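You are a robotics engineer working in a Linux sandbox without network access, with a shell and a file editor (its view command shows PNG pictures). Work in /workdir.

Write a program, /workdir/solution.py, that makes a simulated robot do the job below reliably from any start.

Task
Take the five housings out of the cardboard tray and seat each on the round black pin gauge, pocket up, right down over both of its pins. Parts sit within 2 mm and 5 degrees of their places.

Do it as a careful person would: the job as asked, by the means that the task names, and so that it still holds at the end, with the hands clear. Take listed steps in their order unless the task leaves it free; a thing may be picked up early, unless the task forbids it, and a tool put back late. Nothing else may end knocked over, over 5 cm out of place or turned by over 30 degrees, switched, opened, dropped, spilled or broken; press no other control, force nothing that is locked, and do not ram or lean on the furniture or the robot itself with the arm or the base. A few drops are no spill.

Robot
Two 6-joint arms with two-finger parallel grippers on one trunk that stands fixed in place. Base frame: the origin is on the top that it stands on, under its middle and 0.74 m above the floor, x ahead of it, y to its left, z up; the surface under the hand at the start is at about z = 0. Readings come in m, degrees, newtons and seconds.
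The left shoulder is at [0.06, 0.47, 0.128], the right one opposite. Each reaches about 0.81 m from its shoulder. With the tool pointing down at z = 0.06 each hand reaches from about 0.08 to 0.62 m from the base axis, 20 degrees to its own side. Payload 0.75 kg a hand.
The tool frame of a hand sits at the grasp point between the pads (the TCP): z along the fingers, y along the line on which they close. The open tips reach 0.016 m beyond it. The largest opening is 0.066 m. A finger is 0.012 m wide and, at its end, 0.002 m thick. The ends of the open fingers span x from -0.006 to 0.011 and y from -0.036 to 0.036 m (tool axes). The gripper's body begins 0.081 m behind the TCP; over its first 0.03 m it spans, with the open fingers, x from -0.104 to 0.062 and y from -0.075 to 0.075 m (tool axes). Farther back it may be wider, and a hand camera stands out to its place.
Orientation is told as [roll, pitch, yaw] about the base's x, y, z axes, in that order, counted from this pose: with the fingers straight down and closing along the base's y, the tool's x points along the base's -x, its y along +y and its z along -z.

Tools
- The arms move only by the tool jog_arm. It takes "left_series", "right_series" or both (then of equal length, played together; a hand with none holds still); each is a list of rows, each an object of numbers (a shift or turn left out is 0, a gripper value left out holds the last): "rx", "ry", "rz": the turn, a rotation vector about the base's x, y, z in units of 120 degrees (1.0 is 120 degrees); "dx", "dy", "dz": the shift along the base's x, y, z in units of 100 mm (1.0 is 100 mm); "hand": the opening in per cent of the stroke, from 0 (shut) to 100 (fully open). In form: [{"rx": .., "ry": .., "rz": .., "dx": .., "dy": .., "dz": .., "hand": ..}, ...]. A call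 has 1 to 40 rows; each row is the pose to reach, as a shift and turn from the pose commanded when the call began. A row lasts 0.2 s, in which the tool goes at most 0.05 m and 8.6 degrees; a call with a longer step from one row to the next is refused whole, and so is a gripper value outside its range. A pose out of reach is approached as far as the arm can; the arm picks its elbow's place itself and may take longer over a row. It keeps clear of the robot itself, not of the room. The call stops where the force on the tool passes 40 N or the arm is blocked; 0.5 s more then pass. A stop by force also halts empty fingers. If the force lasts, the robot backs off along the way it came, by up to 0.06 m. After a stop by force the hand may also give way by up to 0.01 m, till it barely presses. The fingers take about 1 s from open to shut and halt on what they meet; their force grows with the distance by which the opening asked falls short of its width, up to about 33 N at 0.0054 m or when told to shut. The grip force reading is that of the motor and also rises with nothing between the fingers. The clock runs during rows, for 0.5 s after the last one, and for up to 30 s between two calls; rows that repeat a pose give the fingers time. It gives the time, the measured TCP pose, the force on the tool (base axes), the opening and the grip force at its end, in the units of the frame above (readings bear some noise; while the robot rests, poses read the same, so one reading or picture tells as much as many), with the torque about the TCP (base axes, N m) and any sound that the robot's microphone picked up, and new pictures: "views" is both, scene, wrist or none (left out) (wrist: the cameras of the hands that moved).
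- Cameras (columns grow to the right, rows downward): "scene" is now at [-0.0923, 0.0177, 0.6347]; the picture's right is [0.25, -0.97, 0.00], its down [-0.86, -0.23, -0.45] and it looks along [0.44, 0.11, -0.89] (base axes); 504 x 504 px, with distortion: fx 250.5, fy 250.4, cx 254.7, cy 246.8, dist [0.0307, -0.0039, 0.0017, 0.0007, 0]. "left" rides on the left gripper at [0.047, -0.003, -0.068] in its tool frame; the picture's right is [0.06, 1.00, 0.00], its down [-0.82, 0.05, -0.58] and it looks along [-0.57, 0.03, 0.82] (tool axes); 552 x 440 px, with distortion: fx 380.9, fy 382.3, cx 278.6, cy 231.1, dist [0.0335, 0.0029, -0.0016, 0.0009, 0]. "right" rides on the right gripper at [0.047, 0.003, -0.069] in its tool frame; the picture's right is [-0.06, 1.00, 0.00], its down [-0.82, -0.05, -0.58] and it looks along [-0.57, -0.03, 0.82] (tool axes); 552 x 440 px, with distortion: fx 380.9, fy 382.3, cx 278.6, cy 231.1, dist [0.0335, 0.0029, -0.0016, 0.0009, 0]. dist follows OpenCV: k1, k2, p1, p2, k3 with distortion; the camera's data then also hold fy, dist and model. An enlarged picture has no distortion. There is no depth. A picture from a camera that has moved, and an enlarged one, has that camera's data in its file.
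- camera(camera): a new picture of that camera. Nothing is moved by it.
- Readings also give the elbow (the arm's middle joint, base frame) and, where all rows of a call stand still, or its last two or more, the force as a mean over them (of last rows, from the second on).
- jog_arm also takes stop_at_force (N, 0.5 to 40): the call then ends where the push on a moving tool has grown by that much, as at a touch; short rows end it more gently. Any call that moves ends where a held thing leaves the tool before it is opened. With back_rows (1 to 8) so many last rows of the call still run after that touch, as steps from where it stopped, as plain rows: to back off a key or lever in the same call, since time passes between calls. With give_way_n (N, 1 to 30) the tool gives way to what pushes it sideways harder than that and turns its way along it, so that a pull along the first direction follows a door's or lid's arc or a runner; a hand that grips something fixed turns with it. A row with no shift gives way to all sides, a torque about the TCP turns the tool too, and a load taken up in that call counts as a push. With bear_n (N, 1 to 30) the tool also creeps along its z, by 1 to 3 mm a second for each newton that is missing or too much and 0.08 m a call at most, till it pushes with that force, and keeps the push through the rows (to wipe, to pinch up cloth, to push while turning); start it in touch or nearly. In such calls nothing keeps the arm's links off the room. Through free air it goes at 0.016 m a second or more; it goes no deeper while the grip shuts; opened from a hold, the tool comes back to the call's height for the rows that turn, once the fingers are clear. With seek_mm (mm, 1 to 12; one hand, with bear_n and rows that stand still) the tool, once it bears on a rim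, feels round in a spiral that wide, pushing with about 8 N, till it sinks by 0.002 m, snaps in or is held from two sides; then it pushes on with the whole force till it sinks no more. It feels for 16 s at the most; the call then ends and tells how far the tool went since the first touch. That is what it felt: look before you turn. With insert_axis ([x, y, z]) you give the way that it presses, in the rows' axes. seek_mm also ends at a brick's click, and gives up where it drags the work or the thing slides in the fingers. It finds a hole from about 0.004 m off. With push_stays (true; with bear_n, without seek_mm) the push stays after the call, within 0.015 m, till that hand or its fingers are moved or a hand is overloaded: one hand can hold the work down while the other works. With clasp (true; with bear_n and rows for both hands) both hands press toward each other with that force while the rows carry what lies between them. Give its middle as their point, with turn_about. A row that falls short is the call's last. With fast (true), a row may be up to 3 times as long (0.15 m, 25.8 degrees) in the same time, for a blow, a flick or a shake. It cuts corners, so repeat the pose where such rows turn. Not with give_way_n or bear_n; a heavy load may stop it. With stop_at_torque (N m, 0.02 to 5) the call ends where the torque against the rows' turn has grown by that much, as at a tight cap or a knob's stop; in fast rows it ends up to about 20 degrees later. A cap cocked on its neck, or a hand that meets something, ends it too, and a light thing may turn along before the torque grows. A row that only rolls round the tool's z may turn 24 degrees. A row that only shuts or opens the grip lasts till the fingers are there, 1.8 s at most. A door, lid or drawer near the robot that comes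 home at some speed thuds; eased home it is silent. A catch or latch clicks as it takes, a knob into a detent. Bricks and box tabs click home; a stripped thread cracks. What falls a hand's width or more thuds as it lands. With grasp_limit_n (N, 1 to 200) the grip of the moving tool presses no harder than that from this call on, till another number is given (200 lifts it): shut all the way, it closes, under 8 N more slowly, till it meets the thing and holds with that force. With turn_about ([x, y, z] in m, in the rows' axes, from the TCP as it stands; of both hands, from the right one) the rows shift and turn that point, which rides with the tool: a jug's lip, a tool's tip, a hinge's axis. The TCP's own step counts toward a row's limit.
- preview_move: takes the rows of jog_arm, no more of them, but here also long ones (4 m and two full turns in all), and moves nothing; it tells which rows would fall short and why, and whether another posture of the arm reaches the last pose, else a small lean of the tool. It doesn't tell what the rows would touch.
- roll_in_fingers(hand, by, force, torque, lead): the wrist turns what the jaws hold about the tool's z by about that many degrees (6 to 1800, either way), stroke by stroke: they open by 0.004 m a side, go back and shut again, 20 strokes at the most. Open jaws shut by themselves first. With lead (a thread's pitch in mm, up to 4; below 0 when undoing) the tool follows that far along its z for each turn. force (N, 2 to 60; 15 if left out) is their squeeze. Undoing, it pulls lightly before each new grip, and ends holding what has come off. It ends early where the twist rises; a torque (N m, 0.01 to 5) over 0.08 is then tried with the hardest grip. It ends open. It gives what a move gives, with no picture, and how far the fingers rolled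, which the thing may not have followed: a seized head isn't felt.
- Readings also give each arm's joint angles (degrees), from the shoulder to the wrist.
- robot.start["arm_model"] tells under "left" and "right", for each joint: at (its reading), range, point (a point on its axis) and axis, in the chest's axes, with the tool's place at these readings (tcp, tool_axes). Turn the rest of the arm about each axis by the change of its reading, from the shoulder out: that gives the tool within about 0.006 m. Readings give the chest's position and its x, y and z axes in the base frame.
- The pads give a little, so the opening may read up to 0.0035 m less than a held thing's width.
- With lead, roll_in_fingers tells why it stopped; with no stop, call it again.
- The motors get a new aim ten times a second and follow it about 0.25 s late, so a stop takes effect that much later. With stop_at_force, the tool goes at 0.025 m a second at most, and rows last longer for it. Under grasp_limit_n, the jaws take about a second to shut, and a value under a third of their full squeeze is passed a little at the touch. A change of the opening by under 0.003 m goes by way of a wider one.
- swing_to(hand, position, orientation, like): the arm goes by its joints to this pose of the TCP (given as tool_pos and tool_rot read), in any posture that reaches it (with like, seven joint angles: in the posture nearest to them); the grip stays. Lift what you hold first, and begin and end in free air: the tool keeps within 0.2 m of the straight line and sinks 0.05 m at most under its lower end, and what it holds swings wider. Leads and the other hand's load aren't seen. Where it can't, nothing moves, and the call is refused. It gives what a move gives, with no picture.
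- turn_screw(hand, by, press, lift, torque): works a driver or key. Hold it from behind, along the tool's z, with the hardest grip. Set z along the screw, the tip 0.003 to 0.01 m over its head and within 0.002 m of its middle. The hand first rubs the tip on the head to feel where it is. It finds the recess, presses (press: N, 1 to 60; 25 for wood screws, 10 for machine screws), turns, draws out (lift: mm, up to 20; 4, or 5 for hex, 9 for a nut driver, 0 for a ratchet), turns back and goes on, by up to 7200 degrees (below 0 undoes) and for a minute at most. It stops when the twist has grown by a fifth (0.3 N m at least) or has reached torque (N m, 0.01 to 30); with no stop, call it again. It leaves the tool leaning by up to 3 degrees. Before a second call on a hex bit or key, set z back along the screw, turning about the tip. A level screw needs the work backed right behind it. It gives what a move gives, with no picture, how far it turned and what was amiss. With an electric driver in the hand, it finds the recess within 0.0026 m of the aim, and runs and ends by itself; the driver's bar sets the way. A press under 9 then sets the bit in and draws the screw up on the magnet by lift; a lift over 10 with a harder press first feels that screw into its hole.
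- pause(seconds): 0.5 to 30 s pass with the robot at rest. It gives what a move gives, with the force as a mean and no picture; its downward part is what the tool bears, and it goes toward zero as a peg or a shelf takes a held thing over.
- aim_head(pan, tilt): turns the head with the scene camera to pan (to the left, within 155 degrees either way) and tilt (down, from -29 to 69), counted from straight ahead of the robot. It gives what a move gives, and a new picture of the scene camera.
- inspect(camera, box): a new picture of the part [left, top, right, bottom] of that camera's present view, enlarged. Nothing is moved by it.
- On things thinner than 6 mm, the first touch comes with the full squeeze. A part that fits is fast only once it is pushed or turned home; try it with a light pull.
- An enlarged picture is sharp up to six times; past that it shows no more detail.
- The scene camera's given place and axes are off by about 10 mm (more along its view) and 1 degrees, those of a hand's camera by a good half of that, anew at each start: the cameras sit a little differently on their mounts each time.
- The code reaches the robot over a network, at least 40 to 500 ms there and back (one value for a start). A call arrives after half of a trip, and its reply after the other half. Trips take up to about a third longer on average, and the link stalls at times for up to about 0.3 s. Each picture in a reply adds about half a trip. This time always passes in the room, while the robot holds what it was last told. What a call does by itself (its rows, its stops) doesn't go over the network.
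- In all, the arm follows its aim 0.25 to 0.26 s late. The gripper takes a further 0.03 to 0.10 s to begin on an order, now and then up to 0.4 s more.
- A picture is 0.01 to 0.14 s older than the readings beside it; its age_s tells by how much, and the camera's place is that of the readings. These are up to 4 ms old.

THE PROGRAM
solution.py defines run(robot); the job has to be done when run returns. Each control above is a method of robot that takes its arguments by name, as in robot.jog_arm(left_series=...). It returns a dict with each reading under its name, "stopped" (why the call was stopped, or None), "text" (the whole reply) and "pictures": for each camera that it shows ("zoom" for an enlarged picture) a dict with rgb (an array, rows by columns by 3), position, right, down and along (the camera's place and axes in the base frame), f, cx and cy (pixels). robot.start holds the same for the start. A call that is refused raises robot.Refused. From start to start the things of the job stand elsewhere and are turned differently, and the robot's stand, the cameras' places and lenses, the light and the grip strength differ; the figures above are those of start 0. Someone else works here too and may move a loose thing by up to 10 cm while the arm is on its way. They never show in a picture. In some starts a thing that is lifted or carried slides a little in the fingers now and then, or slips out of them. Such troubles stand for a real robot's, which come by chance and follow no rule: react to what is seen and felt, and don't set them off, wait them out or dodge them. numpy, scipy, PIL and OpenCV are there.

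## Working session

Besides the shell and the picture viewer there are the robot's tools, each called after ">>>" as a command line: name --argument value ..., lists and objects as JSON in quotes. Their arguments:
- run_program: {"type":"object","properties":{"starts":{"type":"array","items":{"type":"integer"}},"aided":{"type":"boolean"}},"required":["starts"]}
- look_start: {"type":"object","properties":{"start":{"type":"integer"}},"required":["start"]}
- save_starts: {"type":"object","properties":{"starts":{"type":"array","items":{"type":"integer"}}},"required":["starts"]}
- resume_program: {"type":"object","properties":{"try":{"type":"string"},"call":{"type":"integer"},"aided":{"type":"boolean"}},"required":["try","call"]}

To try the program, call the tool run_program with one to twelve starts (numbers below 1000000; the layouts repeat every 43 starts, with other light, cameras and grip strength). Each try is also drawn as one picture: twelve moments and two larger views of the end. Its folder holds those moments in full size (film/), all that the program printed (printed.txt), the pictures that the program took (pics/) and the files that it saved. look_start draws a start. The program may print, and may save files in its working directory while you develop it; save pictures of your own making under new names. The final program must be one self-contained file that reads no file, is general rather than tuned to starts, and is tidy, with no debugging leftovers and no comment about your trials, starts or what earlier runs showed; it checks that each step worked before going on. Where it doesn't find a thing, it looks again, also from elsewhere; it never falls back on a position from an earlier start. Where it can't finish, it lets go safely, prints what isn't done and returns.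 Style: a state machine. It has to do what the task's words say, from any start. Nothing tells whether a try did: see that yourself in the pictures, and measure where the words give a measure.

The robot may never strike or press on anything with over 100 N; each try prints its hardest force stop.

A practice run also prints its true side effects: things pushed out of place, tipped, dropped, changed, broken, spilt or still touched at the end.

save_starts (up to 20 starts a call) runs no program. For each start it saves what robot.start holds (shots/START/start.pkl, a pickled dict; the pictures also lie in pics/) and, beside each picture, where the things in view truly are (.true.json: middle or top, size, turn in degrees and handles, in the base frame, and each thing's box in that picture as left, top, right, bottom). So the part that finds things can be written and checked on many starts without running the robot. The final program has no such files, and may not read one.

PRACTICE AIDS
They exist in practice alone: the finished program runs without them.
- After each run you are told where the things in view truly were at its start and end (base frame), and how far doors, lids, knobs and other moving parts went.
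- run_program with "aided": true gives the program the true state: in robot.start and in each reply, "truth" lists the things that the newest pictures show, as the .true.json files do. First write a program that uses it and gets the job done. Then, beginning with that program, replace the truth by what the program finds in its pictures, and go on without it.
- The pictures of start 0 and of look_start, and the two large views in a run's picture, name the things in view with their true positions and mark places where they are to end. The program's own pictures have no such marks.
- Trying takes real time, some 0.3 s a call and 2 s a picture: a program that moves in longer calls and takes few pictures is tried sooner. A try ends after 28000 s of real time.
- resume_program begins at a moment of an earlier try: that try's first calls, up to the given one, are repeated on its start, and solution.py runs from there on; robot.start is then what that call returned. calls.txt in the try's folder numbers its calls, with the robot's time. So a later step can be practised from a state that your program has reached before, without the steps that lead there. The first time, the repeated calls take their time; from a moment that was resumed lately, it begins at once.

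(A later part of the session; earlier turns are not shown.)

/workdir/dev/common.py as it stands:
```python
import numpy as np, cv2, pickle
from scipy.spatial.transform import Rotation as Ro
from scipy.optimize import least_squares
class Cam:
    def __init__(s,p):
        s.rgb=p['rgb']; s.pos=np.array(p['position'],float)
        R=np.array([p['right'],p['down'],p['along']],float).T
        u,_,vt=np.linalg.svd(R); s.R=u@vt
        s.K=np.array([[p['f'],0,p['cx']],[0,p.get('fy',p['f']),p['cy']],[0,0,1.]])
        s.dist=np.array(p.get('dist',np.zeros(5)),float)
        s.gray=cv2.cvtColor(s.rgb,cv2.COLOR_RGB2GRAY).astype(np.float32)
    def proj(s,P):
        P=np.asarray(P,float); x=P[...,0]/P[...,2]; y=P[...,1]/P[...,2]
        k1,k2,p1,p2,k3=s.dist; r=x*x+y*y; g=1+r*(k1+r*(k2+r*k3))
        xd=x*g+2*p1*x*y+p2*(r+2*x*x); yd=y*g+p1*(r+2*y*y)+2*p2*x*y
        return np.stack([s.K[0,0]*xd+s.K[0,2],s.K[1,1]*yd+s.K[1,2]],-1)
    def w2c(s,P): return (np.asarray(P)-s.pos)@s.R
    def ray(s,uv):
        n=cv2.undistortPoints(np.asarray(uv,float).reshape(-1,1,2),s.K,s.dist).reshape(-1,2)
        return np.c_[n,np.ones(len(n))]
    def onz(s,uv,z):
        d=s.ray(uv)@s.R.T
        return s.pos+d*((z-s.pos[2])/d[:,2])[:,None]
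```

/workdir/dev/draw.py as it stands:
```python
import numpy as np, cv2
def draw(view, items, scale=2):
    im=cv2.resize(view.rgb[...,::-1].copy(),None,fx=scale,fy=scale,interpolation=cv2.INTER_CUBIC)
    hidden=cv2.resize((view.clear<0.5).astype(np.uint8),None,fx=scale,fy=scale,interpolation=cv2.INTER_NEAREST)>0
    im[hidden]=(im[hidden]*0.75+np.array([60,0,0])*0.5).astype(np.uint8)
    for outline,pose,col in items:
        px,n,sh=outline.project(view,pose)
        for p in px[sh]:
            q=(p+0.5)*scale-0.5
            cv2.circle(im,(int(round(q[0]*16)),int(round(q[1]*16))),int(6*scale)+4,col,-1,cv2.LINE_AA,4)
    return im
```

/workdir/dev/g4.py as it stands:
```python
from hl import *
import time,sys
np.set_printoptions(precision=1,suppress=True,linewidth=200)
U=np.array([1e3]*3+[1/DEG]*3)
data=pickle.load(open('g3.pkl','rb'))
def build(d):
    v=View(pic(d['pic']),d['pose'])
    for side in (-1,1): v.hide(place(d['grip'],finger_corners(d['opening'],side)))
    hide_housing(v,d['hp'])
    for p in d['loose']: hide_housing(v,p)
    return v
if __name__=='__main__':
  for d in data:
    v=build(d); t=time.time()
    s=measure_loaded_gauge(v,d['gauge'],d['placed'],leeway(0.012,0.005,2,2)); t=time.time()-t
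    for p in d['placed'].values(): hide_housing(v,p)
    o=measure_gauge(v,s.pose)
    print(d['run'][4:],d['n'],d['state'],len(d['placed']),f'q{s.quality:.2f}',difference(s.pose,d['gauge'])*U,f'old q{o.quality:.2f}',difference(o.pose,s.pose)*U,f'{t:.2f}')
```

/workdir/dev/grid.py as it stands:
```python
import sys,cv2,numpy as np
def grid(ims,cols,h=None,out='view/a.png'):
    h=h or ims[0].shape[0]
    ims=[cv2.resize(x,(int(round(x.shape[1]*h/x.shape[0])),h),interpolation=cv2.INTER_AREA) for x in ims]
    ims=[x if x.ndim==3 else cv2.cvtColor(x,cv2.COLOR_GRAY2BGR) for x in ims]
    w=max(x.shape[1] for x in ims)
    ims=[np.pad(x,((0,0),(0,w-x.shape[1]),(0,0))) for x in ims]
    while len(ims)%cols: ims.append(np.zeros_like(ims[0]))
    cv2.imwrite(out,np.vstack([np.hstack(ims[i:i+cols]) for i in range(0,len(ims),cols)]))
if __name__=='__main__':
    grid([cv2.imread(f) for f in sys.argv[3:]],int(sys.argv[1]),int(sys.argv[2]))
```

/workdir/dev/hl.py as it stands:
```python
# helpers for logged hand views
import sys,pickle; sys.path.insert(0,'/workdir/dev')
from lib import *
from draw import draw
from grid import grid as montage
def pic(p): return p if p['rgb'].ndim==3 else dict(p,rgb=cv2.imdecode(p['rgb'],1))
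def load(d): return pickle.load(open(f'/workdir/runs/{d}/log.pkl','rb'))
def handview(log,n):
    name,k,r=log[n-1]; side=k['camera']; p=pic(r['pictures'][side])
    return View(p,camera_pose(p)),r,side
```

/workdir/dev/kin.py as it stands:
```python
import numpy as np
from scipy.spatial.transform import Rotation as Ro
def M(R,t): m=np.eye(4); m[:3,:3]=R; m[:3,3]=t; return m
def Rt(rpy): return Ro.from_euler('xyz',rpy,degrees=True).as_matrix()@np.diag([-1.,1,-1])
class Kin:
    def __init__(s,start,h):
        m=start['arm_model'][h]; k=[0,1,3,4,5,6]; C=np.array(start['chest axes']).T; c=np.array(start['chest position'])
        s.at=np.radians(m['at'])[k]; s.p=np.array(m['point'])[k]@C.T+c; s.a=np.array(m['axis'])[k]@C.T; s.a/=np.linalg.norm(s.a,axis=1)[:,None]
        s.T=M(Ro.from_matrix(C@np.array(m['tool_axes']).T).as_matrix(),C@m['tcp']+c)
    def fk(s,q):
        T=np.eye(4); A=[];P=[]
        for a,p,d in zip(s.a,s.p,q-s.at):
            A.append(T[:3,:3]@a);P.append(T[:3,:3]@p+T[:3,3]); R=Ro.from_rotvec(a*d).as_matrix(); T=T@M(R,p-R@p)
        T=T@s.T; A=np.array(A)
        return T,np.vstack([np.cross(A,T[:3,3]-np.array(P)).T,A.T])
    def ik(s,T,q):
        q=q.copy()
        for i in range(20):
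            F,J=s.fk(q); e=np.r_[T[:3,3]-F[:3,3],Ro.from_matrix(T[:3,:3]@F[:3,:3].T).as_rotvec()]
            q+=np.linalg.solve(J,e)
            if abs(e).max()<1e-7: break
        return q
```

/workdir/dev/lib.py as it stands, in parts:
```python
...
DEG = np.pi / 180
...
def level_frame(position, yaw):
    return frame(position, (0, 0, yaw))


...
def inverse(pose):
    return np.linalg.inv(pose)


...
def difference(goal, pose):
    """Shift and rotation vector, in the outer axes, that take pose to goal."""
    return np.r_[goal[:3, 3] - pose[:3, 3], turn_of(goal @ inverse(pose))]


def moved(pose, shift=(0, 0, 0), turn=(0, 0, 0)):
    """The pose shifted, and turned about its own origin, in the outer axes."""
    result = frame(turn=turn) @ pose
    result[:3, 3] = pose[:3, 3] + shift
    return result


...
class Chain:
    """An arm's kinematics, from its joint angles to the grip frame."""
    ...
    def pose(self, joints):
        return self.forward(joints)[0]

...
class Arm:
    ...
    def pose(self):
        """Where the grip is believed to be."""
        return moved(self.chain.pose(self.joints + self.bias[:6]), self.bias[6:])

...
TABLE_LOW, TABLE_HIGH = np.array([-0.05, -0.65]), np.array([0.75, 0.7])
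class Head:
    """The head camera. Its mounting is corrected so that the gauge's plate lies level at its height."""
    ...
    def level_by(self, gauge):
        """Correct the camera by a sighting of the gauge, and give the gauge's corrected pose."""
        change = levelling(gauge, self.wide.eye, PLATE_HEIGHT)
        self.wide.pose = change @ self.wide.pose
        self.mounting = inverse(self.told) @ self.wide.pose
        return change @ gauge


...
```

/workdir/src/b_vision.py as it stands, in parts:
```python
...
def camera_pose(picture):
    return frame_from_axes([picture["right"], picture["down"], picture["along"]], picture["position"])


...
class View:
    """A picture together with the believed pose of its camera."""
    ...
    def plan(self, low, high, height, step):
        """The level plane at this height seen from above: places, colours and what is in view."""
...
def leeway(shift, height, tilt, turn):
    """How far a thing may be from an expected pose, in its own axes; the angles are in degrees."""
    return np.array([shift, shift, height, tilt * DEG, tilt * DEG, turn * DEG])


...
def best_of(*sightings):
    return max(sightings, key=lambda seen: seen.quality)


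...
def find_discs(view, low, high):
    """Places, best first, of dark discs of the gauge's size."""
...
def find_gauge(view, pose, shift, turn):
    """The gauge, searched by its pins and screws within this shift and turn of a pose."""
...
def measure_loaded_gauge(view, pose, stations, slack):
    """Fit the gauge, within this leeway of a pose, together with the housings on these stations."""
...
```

```bash
cd /workdir/dev && cat > g5.py <<'EOF'
from g4 import *
rng=np.random.default_rng(int(sys.argv[1])); sc=float(sys.argv[2])
bad=0;n=0;wrong=[]
NEAR=leeway(0.012,0.005,2,2)
for d in data[int(sys.argv[1])%2::2]:
    v=build(d)
    s=measure_loaded_gauge(v,d['gauge'],d['placed'],NEAR)
    if s.quality<0.55: continue
    for k in range(2):
        e=rng.uniform(-1,1,6)*[0.008,0.008,0.004,1.5*DEG,1.5*DEG,1.5*DEG]*sc
        g=moved(s.pose,e[:3],e[3:])
        r=measure_loaded_gauge(v,g,d['placed'],NEAR)
        q1=r.quality; qs=[]
        if r.quality<0.65:
            opts=[measure_loaded_gauge(v,p,d['placed'],sl) for p,sl in ((r.pose,leeway(0.03,0.01,5,5)),(find_gauge(v,g,0.036,10*DEG).pose,NEAR))]
            qs=[round(o.quality,2) for o in opts]
            r=best_of(r,*opts)
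        tgt=inverse(s.pose)@d['hp']
        err=difference(r.pose@tgt,s.pose@tgt)*U
        n+=1
        if np.abs(err).max()>1.0:
            bad+=1; print(d['run'][4:],d['n'],d['state'],len(d['placed']),f'q{q1:.2f} {r.quality:.2f}/{s.quality:.2f}',np.array(qs)*10,e*U,err)
print(bad,n)
EOF
(python3 g5.py 0 1 > /tmp/o0 &  python3 g5.py 1 2 > /tmp/o1; wait); cat /tmp/o0; echo; tail -50 /tmp/o1
```

```text
0 166

start0 317 line_up 2 q0.72 0.72/0.84 [] [-14.7   0.9  -0.7  -2.6   0.8   2.1] [-1.7 -1.3  0.2  0.3 -0.2  0.9]
start14 190 lower 1 q0.80 0.80/0.92 [] [-0.7  4.5 -1.9  2.9 -0.6 -1.2] [-0.4  0.4 -1.1  0.6  0.2 -0.1]
start34 127 carry 1 q0.82 0.82/0.84 [] [-6.5 -3.6 -5.3 -2.5  2.2  2.2] [-0.1  0.4 -1.3  0.3  0.   0.1]
3 160
```

```bash
cd /workdir && cat dev/b1.py | head -40; ls shots | head -50 | tr '\n' ' '; ls shots/6 shots/6/pics; python3 dev/grid.py 3 504 shots/6/pics/*scene.png shots/12/pics/*scene.png shots/9/pics/*scene.png shots/1/pics/*scene.png shots/0/pics/*scene.png shots/40/pics/*scene.png
```

```text
from hl import *
import glob,os
for d in sorted(glob.glob('runs/015_*')):
    start,log=load(os.path.basename(d)); seen=set()
    ey=[(r['left_elbow'][1],r['right_elbow'][1]) for n,k,r in log if 'left_elbow' in r]
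    print(d,'elbow y max',np.max(ey,0)[0],np.min(ey,0)[1])
    for i,(n,k,r) in enumerate(log):
        if r.get('stopped') and 'blocked' in r['stopped']:
            key=tuple(np.round(r['left_elbow'],2))
            if key in seen: continue
            seen.add(key)
            print('   ',i+1,r['stopped'][:80],r['left_elbow'],r['left_joint angles'],r['left_tool_pos'],r['left_contact_force'])
print(start['arm_model']['left'])
0 1 10 11 12 13 14 15 16 17 18 19 2 20 21 22 23 24 25 26 27 28 29 3 30 31 32 33 34 35 36 37 38 39 4 40 41 42 5 6 7 8 9 shots/6:
pics
start.pkl

shots/6/pics:
000_left.json
000_left.png
000_left.true.json
000_right.json
000_right.png
000_right.true.json
000_scene.json
000_scene.png
000_scene.true.json
```

View /workdir/view/a.png

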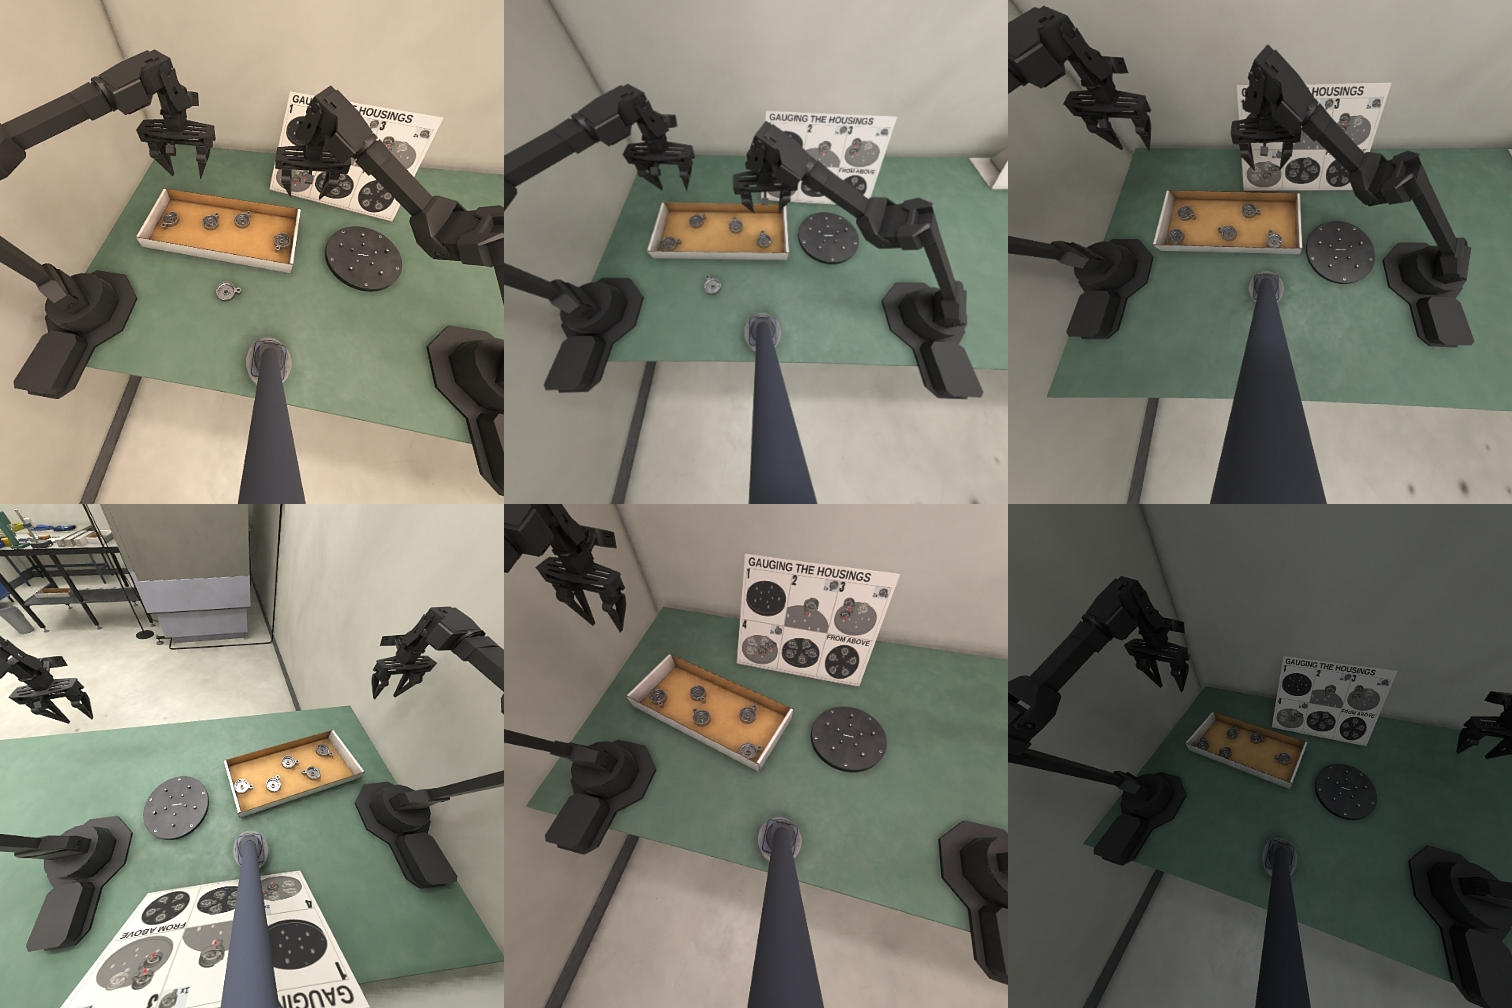

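```bash
cd /workdir && python3 -c "
import json
for k in (6,34,1):
    print(json.dumps(json.load(open(f'shots/{k}/pics/000_scene.true.json')))[:1800]); print()
"; cat dev/p1.py | head -60; cat dev/s2.py | head -40
```

```text
{"time_s": 0.0, "things": [{"name": "deburred housing", "centre": [0.366, 0.373, 0.012], "size": [0.066, 0.051, 0.017], "yaw": 163.0, "tilt": 0, "foot_top_z": [0.003, 0.02], "box": [161, 211, 179, 230]}, {"name": "deburred housing", "centre": [0.388, 0.235, 0.012], "size": [0.066, 0.051, 0.017], "yaw": -22.0, "tilt": 0, "foot_top_z": [0.003, 0.02], "box": [202, 213, 219, 230]}, {"name": "deburred housing", "centre": [0.159, 0.128, 0.009], "size": [0.066, 0.051, 0.017], "yaw": -78.0, "tilt": 0, "foot_top_z": [0.0, 0.017], "box": [216, 282, 241, 302]}, {"name": "deburred housing", "centre": [0.411, 0.135, 0.012], "size": [0.066, 0.051, 0.017], "yaw": -28.0, "tilt": 0, "foot_top_z": [0.003, 0.02], "box": [234, 211, 251, 229]}, {"name": "deburred housing", "centre": [0.338, 0.005, 0.012], "size": [0.066, 0.051, 0.017], "yaw": 162.0, "tilt": 0, "foot_top_z": [0.003, 0.02], "box": [274, 233, 290, 252]}, {"name": "tagged cardboard tray", "centre": [0.356, 0.192, 0.026], "size": [0.206, 0.459, 0.052], "yaw": -2.0, "tilt": 0, "foot_top_z": [0.0, 0.052], "box": [136, 188, 301, 273]}, {"name": "gauging leaflet", "centre": [0.62, -0.154, 0.133], "size": [0.42, 0.193, 0.265], "yaw": -102.0, "tilt": 0, "foot_top_z": [0.0, 0.265], "box": [269, 89, 444, 222]}]}

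{"time_s": 0.0, "things": [{"name": "deburred housing", "centre": [0.253, 0.335, 0.012], "size": [0.066, 0.051, 0.017], "yaw": 84.0, "tilt": 0, "foot_top_z": [0.003, 0.02], "box": [149, 283, 171, 299]}, {"name": "deburred housing", "centre": [0.406, 0.203, 0.009], "size": [0.066, 0.051, 0.017], "yaw": 115.0, "tilt": 0, "foot_top_z": [0.0, 0.017], "box": [206, 246, 221, 256]}, {"name": "deburred housing", "centre": [0.24, 0.227, 0.012], "size": [0.066, 0.051, 0.017], "yaw": 94.0, "tilt": 0, "foot_top_z": [0.003, 0.02], "box": [182, 287, 205, 306]}, {"name": "deburred housing", "centre": [0.274, 0.092, 0.012], "size": [0.066, 0.051, 0.017], "yaw": 116.0, "tilt": 0, "foot_top_z": [0.003, 0.02], "box": [228, 279, 249, 297]}, {"name": "deburred housing", "centre": [0.206, 0.034, 0.012], "size": [0.066, 0.051, 0.017], "yaw": -4.0, "tilt": 0, "foot_top_z": [0.003, 0.02], "box": [246, 299, 263, 323]}, {"name": "tagged cardboard tray", "centre": [0.266, 0.172, 0.026], "size": [0.206, 0.459, 0.052], "yaw": -14.0, "tilt": 0, "foot_top_z": [0.0, 0.052], "box": [122, 241, 293, 348]}, {"name": "gauging leaflet", "centre": [0.623, -0.124, 0.133], "size": [0.42, 0.193, 0.265], "yaw": -88.0, "tilt": 0, "foot_top_z": [0.0, 0.265], "box": [248, 145, 378, 235]}]}

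{"time_s": 0.0, "things": [{"name": "deburred housing", "centre": [0.316, -0.333, 0.012], "size": [0.066, 0.051, 0.017], "yaw": -135.0, "tilt": 0, "foot_top_z": [0.003, 0.02], "box": [315, 240, 333, 253]}, {"name": "deburred housing", "centre": [0.229, -0.251, 0.012], "size": [0.066, 0.051, 0.017], "yaw": 76.0, "tilt": 0, "foot_top_z": [0.003, 0.02], "box": [301, 263, 321, 277]}, {"name": "deburred housing", "centre": [0.284, -0.186, 0.012], "size": [0.066, 0.051, 0.017], "yaw": -99.0, "tilt": 0, "foot_top_z": [0.003, 0.02], "box": [281, 252, 299, 265]}, {"name": "deburred housing", "centre": [0.205, -0.108, 0.012], "size": [0.066, 0.051, 0.017], "yaw": -39.0, "tilt": 0, "foot_top_z": [0.003, 0.02], "box": [266, 271, 281, 288]}, {"name": "deburred housing", "centre": [0.206, 0.002, 0.012], "size": [0.066, 0.051, 0.017], "yaw": -103.0, "tilt": 0, "foot_top_z": [0.003, 0.02], "box": [234, 275, 253, 290]}, {"name": "tagged cardboard tray", "centre": [0.246, -0.178, 0.026], "size": [0.206, 0.459, 0.052], "yaw": -169.0, "tilt": 0, "foot_top_z": [0.0, 0.052], "box": [224, 226, 365, 314]}]}

import sys; sys.path.insert(0,'dev')
from common import *
from kin import *
from grid import grid
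L=pickle.load(open('runs/008_start0/log.pkl','rb'))
ims=[]
ps=[r for t,r in L if t=='p']; zs=[r for t,r in L if t=='pz']
for k,(r,z) in enumerate(zip(ps,zs)):
    c=Cam(z['pictures']['zoom']); W=M(Rt(r['right_tool_rot']),r['right_tool_pos']); im=cv2.resize(np.clip((c.rgb[...,::-1]/255.)**0.55*255,0,255).astype(np.uint8),None,fx=1.6,fy=1.6,interpolation=cv2.INTER_CUBIC)
    for a in np.arange(-0.12,0.121,0.01):
        for b in np.arange(-0.2,0.031,0.01):
            p=np.array([0,a,b] if k==0 else [a,0,b]); u=c.proj(c.w2c(W[:3,:3]@p+W[:3,3]))*1.6
            cv2.circle(im,tuple(u.astype(int)),3 if abs(a)<1e-6 and abs(b)<1e-6 else 1,(0,0,255) if round(a*100)%5==0 or round(b*100)%5==0 else (0,255,255),-1)
    ims.append(im)
grid(ims,2)
# offline: survey tiles of logged runs against the truth
import sys,pickle,json,time,glob; sys.path.insert(0,'dev')
from lib import *
import lib
def pic(p): return p if p['rgb'].ndim==3 else dict(p,rgb=cv2.imdecode(p['rgb'],1))
SL=[leeway(0.008,0.0005,0.2,180),leeway(0.006,0.003,1,180),leeway(0.006,0.006,2,180)]
lib.GOOD_FIT=0.25
for d in sys.argv[1:]:
    start,log=pickle.load(open(f'{d}/log.pkl','rb'))
    W=[r for n,k,r in log if n=='camera' and 'scene' in r['pictures']]
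    Z=[pic(r['pictures']['zoom']) for n,k,r in log if n=='inspect']
    h=Head(None); h.wide=h.view_of(pic(W[0]['pictures']['scene']))
    disc=find_discs(h.wide,TABLE_LOW,TABLE_HIGH)[0]
    s=find_gauge(h.view_of(Z[0]),level_frame(disc,0),0.012,36*DEG); g=h.level_by(s.pose)
    b=Bench([]); b.gauge=g; tr=find_tray(h.view_of(pic(W[1]['pictures']['scene'])),TABLE_LOW,TABLE_HIGH); b.tray=tr.pose
    T=[x for x in W[1]['truth'] if 'hous' in x['name']]; tt=[x for x in W[1]['truth'] if 'tray' in x['name']][0]
    e=b.tray[:2,3]-tt['centre'][:2]
    print(d[5:],f'g{s.quality:.2f} t{tr.quality:.2f}',(e*1e3).round())
    for sl in SL:
        out=[]; t=time.process_time()
        for p,y in zip(Z[1:3],(-0.11,0.11)):
            v=h.view_of(p); b.hide_walls(v); c=place(b.tray,(0,y,0))[:2]
            if np.linalg.norm(v.project(np.r_[c,0])-v.size/2)>100: c=place(b.tray,(0,-y,0))[:2]
            out+=find_housings(v,c-0.15,c+0.15,0.003,[1],sl)
        txt=''
        for s in distinct(out)[:7]:
            sight=s.pose[:3,3]-h.wide.eye; dz=s.pose[2,3]-0.003; pose=moved(s.pose,-sight*dz/sight[2])
            c=place(pose,(0.0078,0,0))[:2]-e; x=min(T,key=lambda x:np.linalg.norm(c-x['centre'][:2])); dd=np.linalg.norm(c-x['centre'][:2])
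            txt+=f" {s.quality:.2f}" + (f"({dd*1e3:.0f}mm {wrap(yaw_of(s.pose)-x['yaw']*DEG)/DEG:.0f} z{dz*1e3:.0f})" if dd<0.02 else 'X')
        print(f'   {time.process_time()-t:.1f}s',txt)
```

```bash
cd /workdir/dev && cat > w1.py <<'EOF'
from hl import *
import json
np.set_printoptions(precision=3,suppress=True,linewidth=200)
ims=[]
for k in range(43):
    st=pickle.load(open(f'/workdir/shots/{k}/start.pkl','rb')); p=st['pictures']['scene']
    v=View(p,camera_pose(p))
    pts,im,seen=v.plan((-0.2,-0.8),(0.8,0.8),0,0.005)
    tint=np.diff(np.log(im+5),axis=2)
    near=seen&(pts[...,0]>0.0)&(pts[...,0]<0.1)&(np.abs(pts[...,1])<0.3)
    usual=np.median(tint[near],0)
    tab=seen&(np.linalg.norm(tint-usual,axis=2)<0.55*np.linalg.norm(usual))
    tab=ndimage.binary_opening(tab,iterations=2)
    lab,n=ndimage.label(tab); 
    xs=pts[:,0,0]; ys=pts[0,:,1]
    out=[]
    for x0 in (-0.15,0.2,0.3,0.4,0.5):
        rows=(xs>=x0)&(xs<x0+0.05); c=tab[rows].any(0)
        out.append(ys[c].max() if k!=1 else ys[c].min()) if c.any() else out.append(np.nan)
    c=tab[(xs>0.1)].any(0)
    T=json.load(open(f'/workdir/shots/{k}/pics/000_scene.true.json'))['things']
    lf=[t for t in T if 'leaf' in t['name']]
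    H=np.array([t['centre'][:2] for t in T if 'hous' in t['name']])
    sh=np.array([0.06,0.47 if k!=1 else -0.47])
    print(k,np.array(out),'all',ys[c].min().round(3),ys[c].max().round(3),'nearest',np.linalg.norm(H-sh,axis=1).min().round(3),'leaf',(lf[0]['centre'][:2],lf[0]['yaw']) if lf else None)
    if k in (6,9,12,1,40,22):
        o=im[::-1,::-1,::-1].astype(np.uint8).copy(); o[tab[::-1,::-1]&~ndimage.binary_erosion(tab)[::-1,::-1]]=(0,0,255); ims.append(o)
montage(ims,3,330,'/workdir/view/a.png')
EOF
python3 w1.py
```

```text
0 [  nan 0.625 0.625 0.625 0.625] all -0.61 0.63 nearest 0.267 leaf None
1 [-0.56 -0.56 -0.56 -0.56 -0.56] all -0.56 0.795 nearest 0.277 leaf None
2 [-0.38  0.63  0.63  0.63  0.63] all -0.8 0.63 nearest 0.204 leaf None
3 [ nan 0.54 0.54 0.54 0.54] all -0.8 0.54 nearest 0.254 leaf ([0.637, 0.012], -96.0)
4 [0.415 0.595 0.59  0.59  0.585] all -0.8 0.595 nearest 0.265 leaf ([0.578, 0.027], -91.0)
5 [0.525 0.52  0.52  0.515 0.515] all -0.8 0.52 nearest 0.2 leaf ([0.538, -0.09], -84.0)
6 [  nan 0.55  0.55  0.555 0.555] all -0.77 0.555 nearest 0.321 leaf ([0.62, -0.154], -102.0)
7 [0.56  0.565 0.565 0.565 0.57 ] all -0.78 0.57 nearest 0.206 leaf ([0.54, -0.079], -84.0)
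8 [  nan 0.565 0.565 0.565 0.565] all -0.8 0.565 nearest 0.268 leaf ([0.66, -0.05], -92.0)
9 [0.55  0.545 0.545 0.54  0.54 ] all -0.8 0.545 nearest 0.198 leaf ([0.465, -0.121], -90.0)
10 [ nan 0.56 0.56 0.56 0.56] all -0.8 0.56 nearest 0.254 leaf ([0.584, -0.06], -83.0)
11 [0.57 0.57 0.57 0.57 0.57] all -0.8 0.57 nearest 0.246 leaf ([0.553, -0.046], -77.0)
12 [  nan 0.525 0.525 0.53  0.53 ] all -0.8 0.53 nearest 0.276 leaf ([0.586, -0.209], -94.0)
13 [  nan 0.555 0.555 0.555 0.555] all -0.8 0.555 nearest 0.26 leaf ([0.559, -0.128], -94.0)
14 [0.63  0.63  0.63  0.63  0.625] all -0.745 0.635 nearest 0.282 leaf ([0.604, -0.027], -91.0)
15 [  nan 0.545 0.545 0.55  0.55 ] all -0.8 0.55 nearest 0.229 leaf ([0.599, -0.109], -96.0)
16 [  nan 0.555 0.56  0.56  0.565] all -0.8 0.565 nearest 0.248 leaf ([0.613, -0.059], -93.0)
17 [ nan 0.55 0.55 0.55 0.55] all -0.8 0.555 nearest 0.283 leaf ([0.616, -0.146], -92.0)
18 [  nan 0.555 0.555 0.55  0.55 ] all -0.8 0.555 nearest 0.293 leaf ([0.651, -0.036], -90.0)
19 [  nan 0.53  0.525 0.53  0.525] all -0.8 0.53 nearest 0.338 leaf ([0.65, -0.035], -91.0)
20 [  nan 0.545 0.545 0.55  0.55 ] all -0.8 0.55 nearest 0.295 leaf ([0.651, -0.126], -86.0)
21 [  nan 0.545 0.545 0.545 0.54 ] all -0.8 0.545 nearest 0.263 leaf ([0.574, -0.043], -91.0)
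22 [ nan 0.53 0.53 0.53 0.53] all -0.8 0.535 nearest 0.246 leaf ([0.568, -0.074], -83.0)
23 [  nan 0.55  0.55  0.545 0.545] all -0.8 0.55 nearest 0.228 leaf ([0.572, -0.166], -96.0)
24 [  nan 0.55  0.55  0.55  0.545] all -0.8 0.55 nearest 0.283 leaf ([0.596, -0.102], -86.0)
25 [  nan 0.545 0.545 0.55  0.55 ] all -0.8 0.55 nearest 0.314 leaf ([0.647, -0.165], -93.0)
26 [ nan 0.58 0.58 0.58 0.58] all -0.8 0.58 nearest 0.245 leaf ([0.622, -0.172], -92.0)
27 [  nan 0.535 0.535 0.535 0.535] all -0.8 0.54 nearest 0.37 leaf ([0.665, -0.116], -91.0)
28 [0.62  0.615 0.615 0.615 0.615] all -0.76 0.615 nearest 0.275 leaf ([0.587, -0.187], -83.0)
29 [ nan 0.53 0.53 0.53 0.53] all -0.8 0.535 nearest 0.287 leaf ([0.579, -0.09], -87.0)
30 [0.425 0.55  0.545 0.545 0.54 ] all -0.8 0.55 nearest 0.314 leaf ([0.58, -0.127], -94.0)
31 [  nan 0.565 0.565 0.565 0.565] all -0.8 0.565 nearest 0.312 leaf ([0.614, -0.143], -89.0)
32 [  nan 0.57  0.575 0.575 0.58 ] all -0.79 0.58 nearest 0.287 leaf ([0.631, -0.155], -95.0)
33 [  nan 0.61  0.61  0.61  0.605] all -0.8 0.615 nearest 0.276 leaf ([0.59, -0.115], -89.0)
34 [  nan 0.525 0.525 0.525 0.525] all -0.8 0.525 nearest 0.236 leaf ([0.623, -0.124], -88.0)
35 [  nan 0.57  0.575 0.58  0.58 ] all -0.8 0.585 nearest 0.372 leaf ([0.662, -0.107], -92.0)
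36 [0.495 0.57  0.57  0.575 0.575] all -0.735 0.575 nearest 0.248 leaf ([0.538, -0.083], -90.0)
37 [  nan 0.585 0.58  0.58  0.575] all -0.8 0.585 nearest 0.354 leaf ([0.637, -0.184], -92.0)
38 [0.56  0.565 0.565 0.565 0.565] all -0.665 0.565 nearest 0.211 leaf ([0.529, -0.168], -92.0)
39 [  nan 0.56  0.555 0.555 0.555] all -0.8 0.56 nearest 0.259 leaf ([0.609, -0.139], -79.0)
40 [0.595 0.615 0.62  0.625 0.63 ] all -0.8 0.64 nearest 0.277 leaf None
41 [0.57  0.57  0.57  0.57  0.565] all -0.8 0.57 nearest 0.266 leaf ([0.549, -0.106], -90.0)
42 [  nan 0.56  0.56  0.565 0.565] all -0.8 0.565 nearest 0.322 leaf ([0.646, -0.163], -95.0)
```

View /workdir/view/a.png

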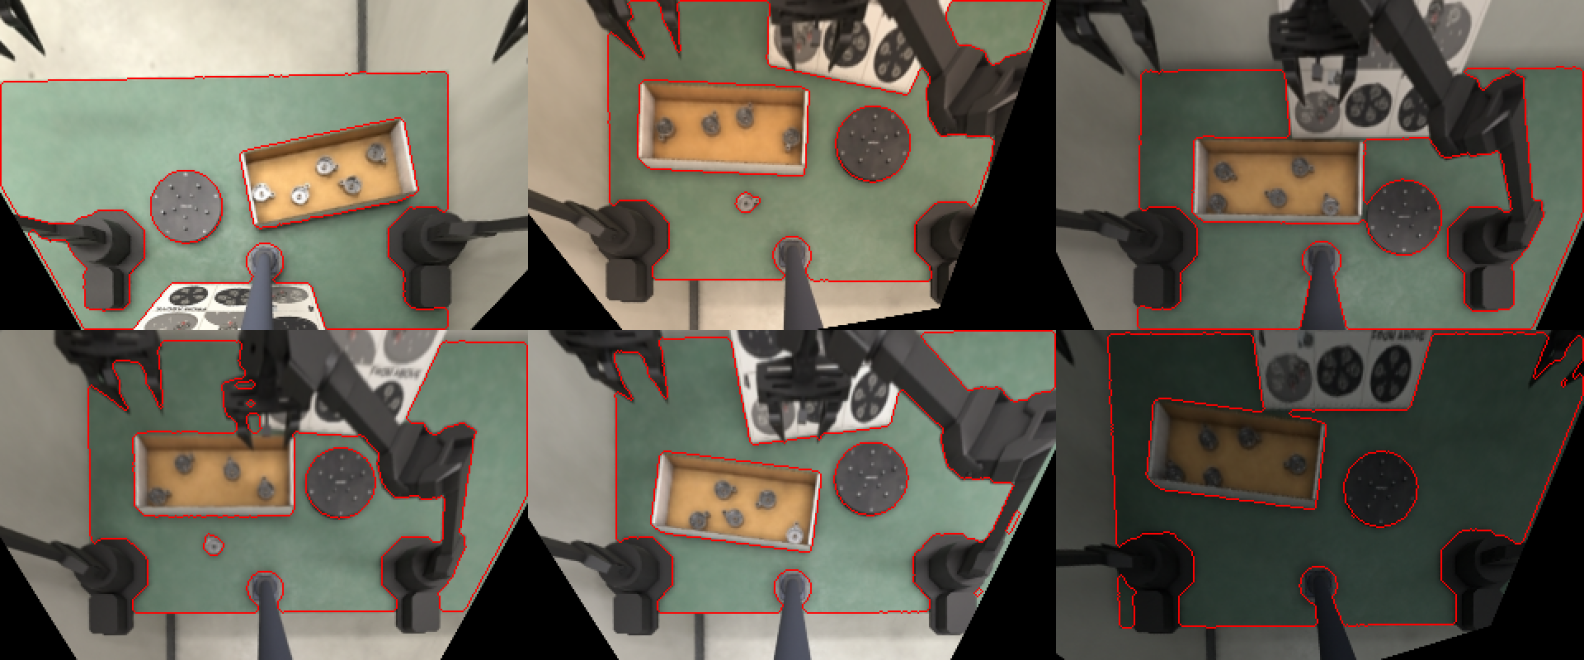

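```bash
cd /workdir/dev && cat > w2.py <<'EOF'
from hl import *
import glob,os
np.set_printoptions(precision=3,suppress=True,linewidth=200)
for d in sorted(glob.glob('/workdir/runs/015_*')):
    start,log=load(os.path.basename(d))
    W=[pic(r['pictures']['scene']) for n,k,r in log if n=='camera' and 'scene' in r['pictures']]
    Z=[pic(r['pictures']['zoom']) for n,k,r in log if n=='inspect']
    h=Head(None); h.told=camera_pose(W[0]); h.wide=View(W[0],h.told)
    disc=find_discs(h.wide,TABLE_LOW,TABLE_HIGH)[0]
    s=find_gauge(View(Z[0],camera_pose(Z[0])),level_frame(disc,0),0.012,36*DEG); g=h.level_by(s.pose)
    v=View(W[1],camera_pose(W[1])@h.mounting)
    pts,im,seen=v.plan((0.1,-0.8),(0.8,0.8),0,0.005)
    tint=np.diff(np.log(im+5),axis=2)
    rr=np.linalg.norm(pts[...,:2]-g[:2,3],axis=2); usual=np.median(tint[seen&(rr>0.11)&(rr<0.165)],0)
    tab=ndimage.binary_opening(seen&(np.linalg.norm(tint-usual,axis=2)<0.55*np.linalg.norm(usual)),iterations=2)
    ys=pts[0,:,1][tab.any(0)]
    print(os.path.basename(d),'edges',ys.min().round(3),ys.max().round(3))
    for side,sg in (('left',1),('right',-1)):
        ch=Chain(start,side); out=[];blk=[]
        for n,k,r in log:
            if side+'_elbow' not in r: continue
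            e=np.array(r[side+'_elbow']); q=np.radians(r[side+'_joint angles']); b=-sg*q[0]*np.sign(ch.axes[0,2])
            dirv=np.array([np.cos(b),-sg*np.sin(b)]); rad=(e[:2]-ch.shoulder[:2])@dirv
            y=abs(ch.shoulder[1])+(0.08-rad)*np.sin(b)+0.03*np.cos(b)
            (blk if r.get('stopped') and 'blocked' in r['stopped'] and (side+'_series' in k) else out).append((y,b/DEG,rad,q[1]/DEG))
        print('   ',side,ch.shoulder,'free max',np.array(max(out)),'blocked',np.unique(np.round(blk,3),axis=0)[:,0] if blk else '')
EOF
python3 w2.py
```

```text
015_start0 edges -0.8 0.645
    left [0.06  0.47  0.128] free max [  0.544  37.1    -0.002 -11.8  ] blocked 
    right [ 0.06  -0.47   0.128] free max [  0.519   7.7    -0.062 -22.9  ] blocked 
015_start1 edges -0.54 0.795
    left [0.06  0.47  0.128] free max [  0.642  64.7    -0.097 -29.3  ] blocked 
    right [ 0.06  -0.47   0.128] free max [  0.569  54.5    -0.019 -15.2  ] blocked 
015_start12 edges -0.8 0.54
    left [0.06  0.47  0.128] free max [  0.592  40.4    -0.073 -25.1  ] blocked [0.592 0.593]
    right [ 0.06  -0.47   0.128] free max [  0.546  40.8    -0.002 -11.6  ] blocked 
015_start14 edges -0.8 0.61
    left [0.06  0.47  0.128] free max [ 0.526 24.9    0.011 -9.1  ] blocked 
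    right [ 0.06  -0.47   0.128] free max [ 0.545 54.6    0.009 -9.8  ] blocked 
015_start17 edges -0.8 0.55
    left [0.06  0.47  0.128] free max [  0.536  30.6     0.001 -10.8  ] blocked 
    right [ 0.06  -0.47   0.128] free max [ 0.532 41.2    0.02  -7.   ] blocked 
015_start28 edges -0.8 0.6
    left [0.06  0.47  0.128] free max [  0.523  15.5    -0.009 -12.5  ] blocked 
    right [ 0.06  -0.47   0.128] free max [ 0.54  55.6    0.015 -8.3  ] blocked 
015_start31 edges -0.8 0.555
    left [0.06  0.47  0.128] free max [ 0.522 25.9    0.023 -7.1  ] blocked 
    right [ 0.06  -0.47   0.128] free max [  0.545  45.      0.004 -10.7  ] blocked 
015_start34 edges -0.8 0.545
    left [0.06  0.47  0.128] free max [ 0.54  52.     0.014 -8.6  ] blocked 
    right [ 0.06  -0.47   0.128] free max [  0.548  42.9    -0.003 -11.4  ] blocked 
015_start40 edges -0.8 0.605
    left [0.06  0.47  0.128] free max [ 0.533 35.2    0.013 -8.9  ] blocked 
    right [ 0.06  -0.47   0.128] free max [ 0.538 53.3    0.018 -7.9  ] blocked 
015_start41 edges -0.8 0.55
    left [0.06  0.47  0.128] free max [  0.57   48.4    -0.027 -16.6  ] blocked 
    right [ 0.06  -0.47   0.128] free max [  0.601  60.8    -0.053 -21.9  ] blocked 
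015_start6 edges -0.8 0.54
    left [0.06  0.47  0.128] free max [  0.599  41.9    -0.08  -25.9  ] blocked [0.593 0.593 0.593 0.594 0.594 0.594 0.594 0.595 0.595 0.595 0.595 0.595 0.595 0.595 0.596 0.596 0.596 0.596 0.596 0.596 0.596 0.597]
    right [ 0.06  -0.47   0.128] free max [  0.578  80.4    -0.025 -15.8  ] blocked 
015_start9 edges -0.8 0.545
    left [0.06  0.47  0.128] free max [  0.515   6.7    -0.052 -20.6  ] blocked 
    right [ 0.06  -0.47   0.128] free max [  0.655  74.3    -0.103 -31.1  ] blocked 
```

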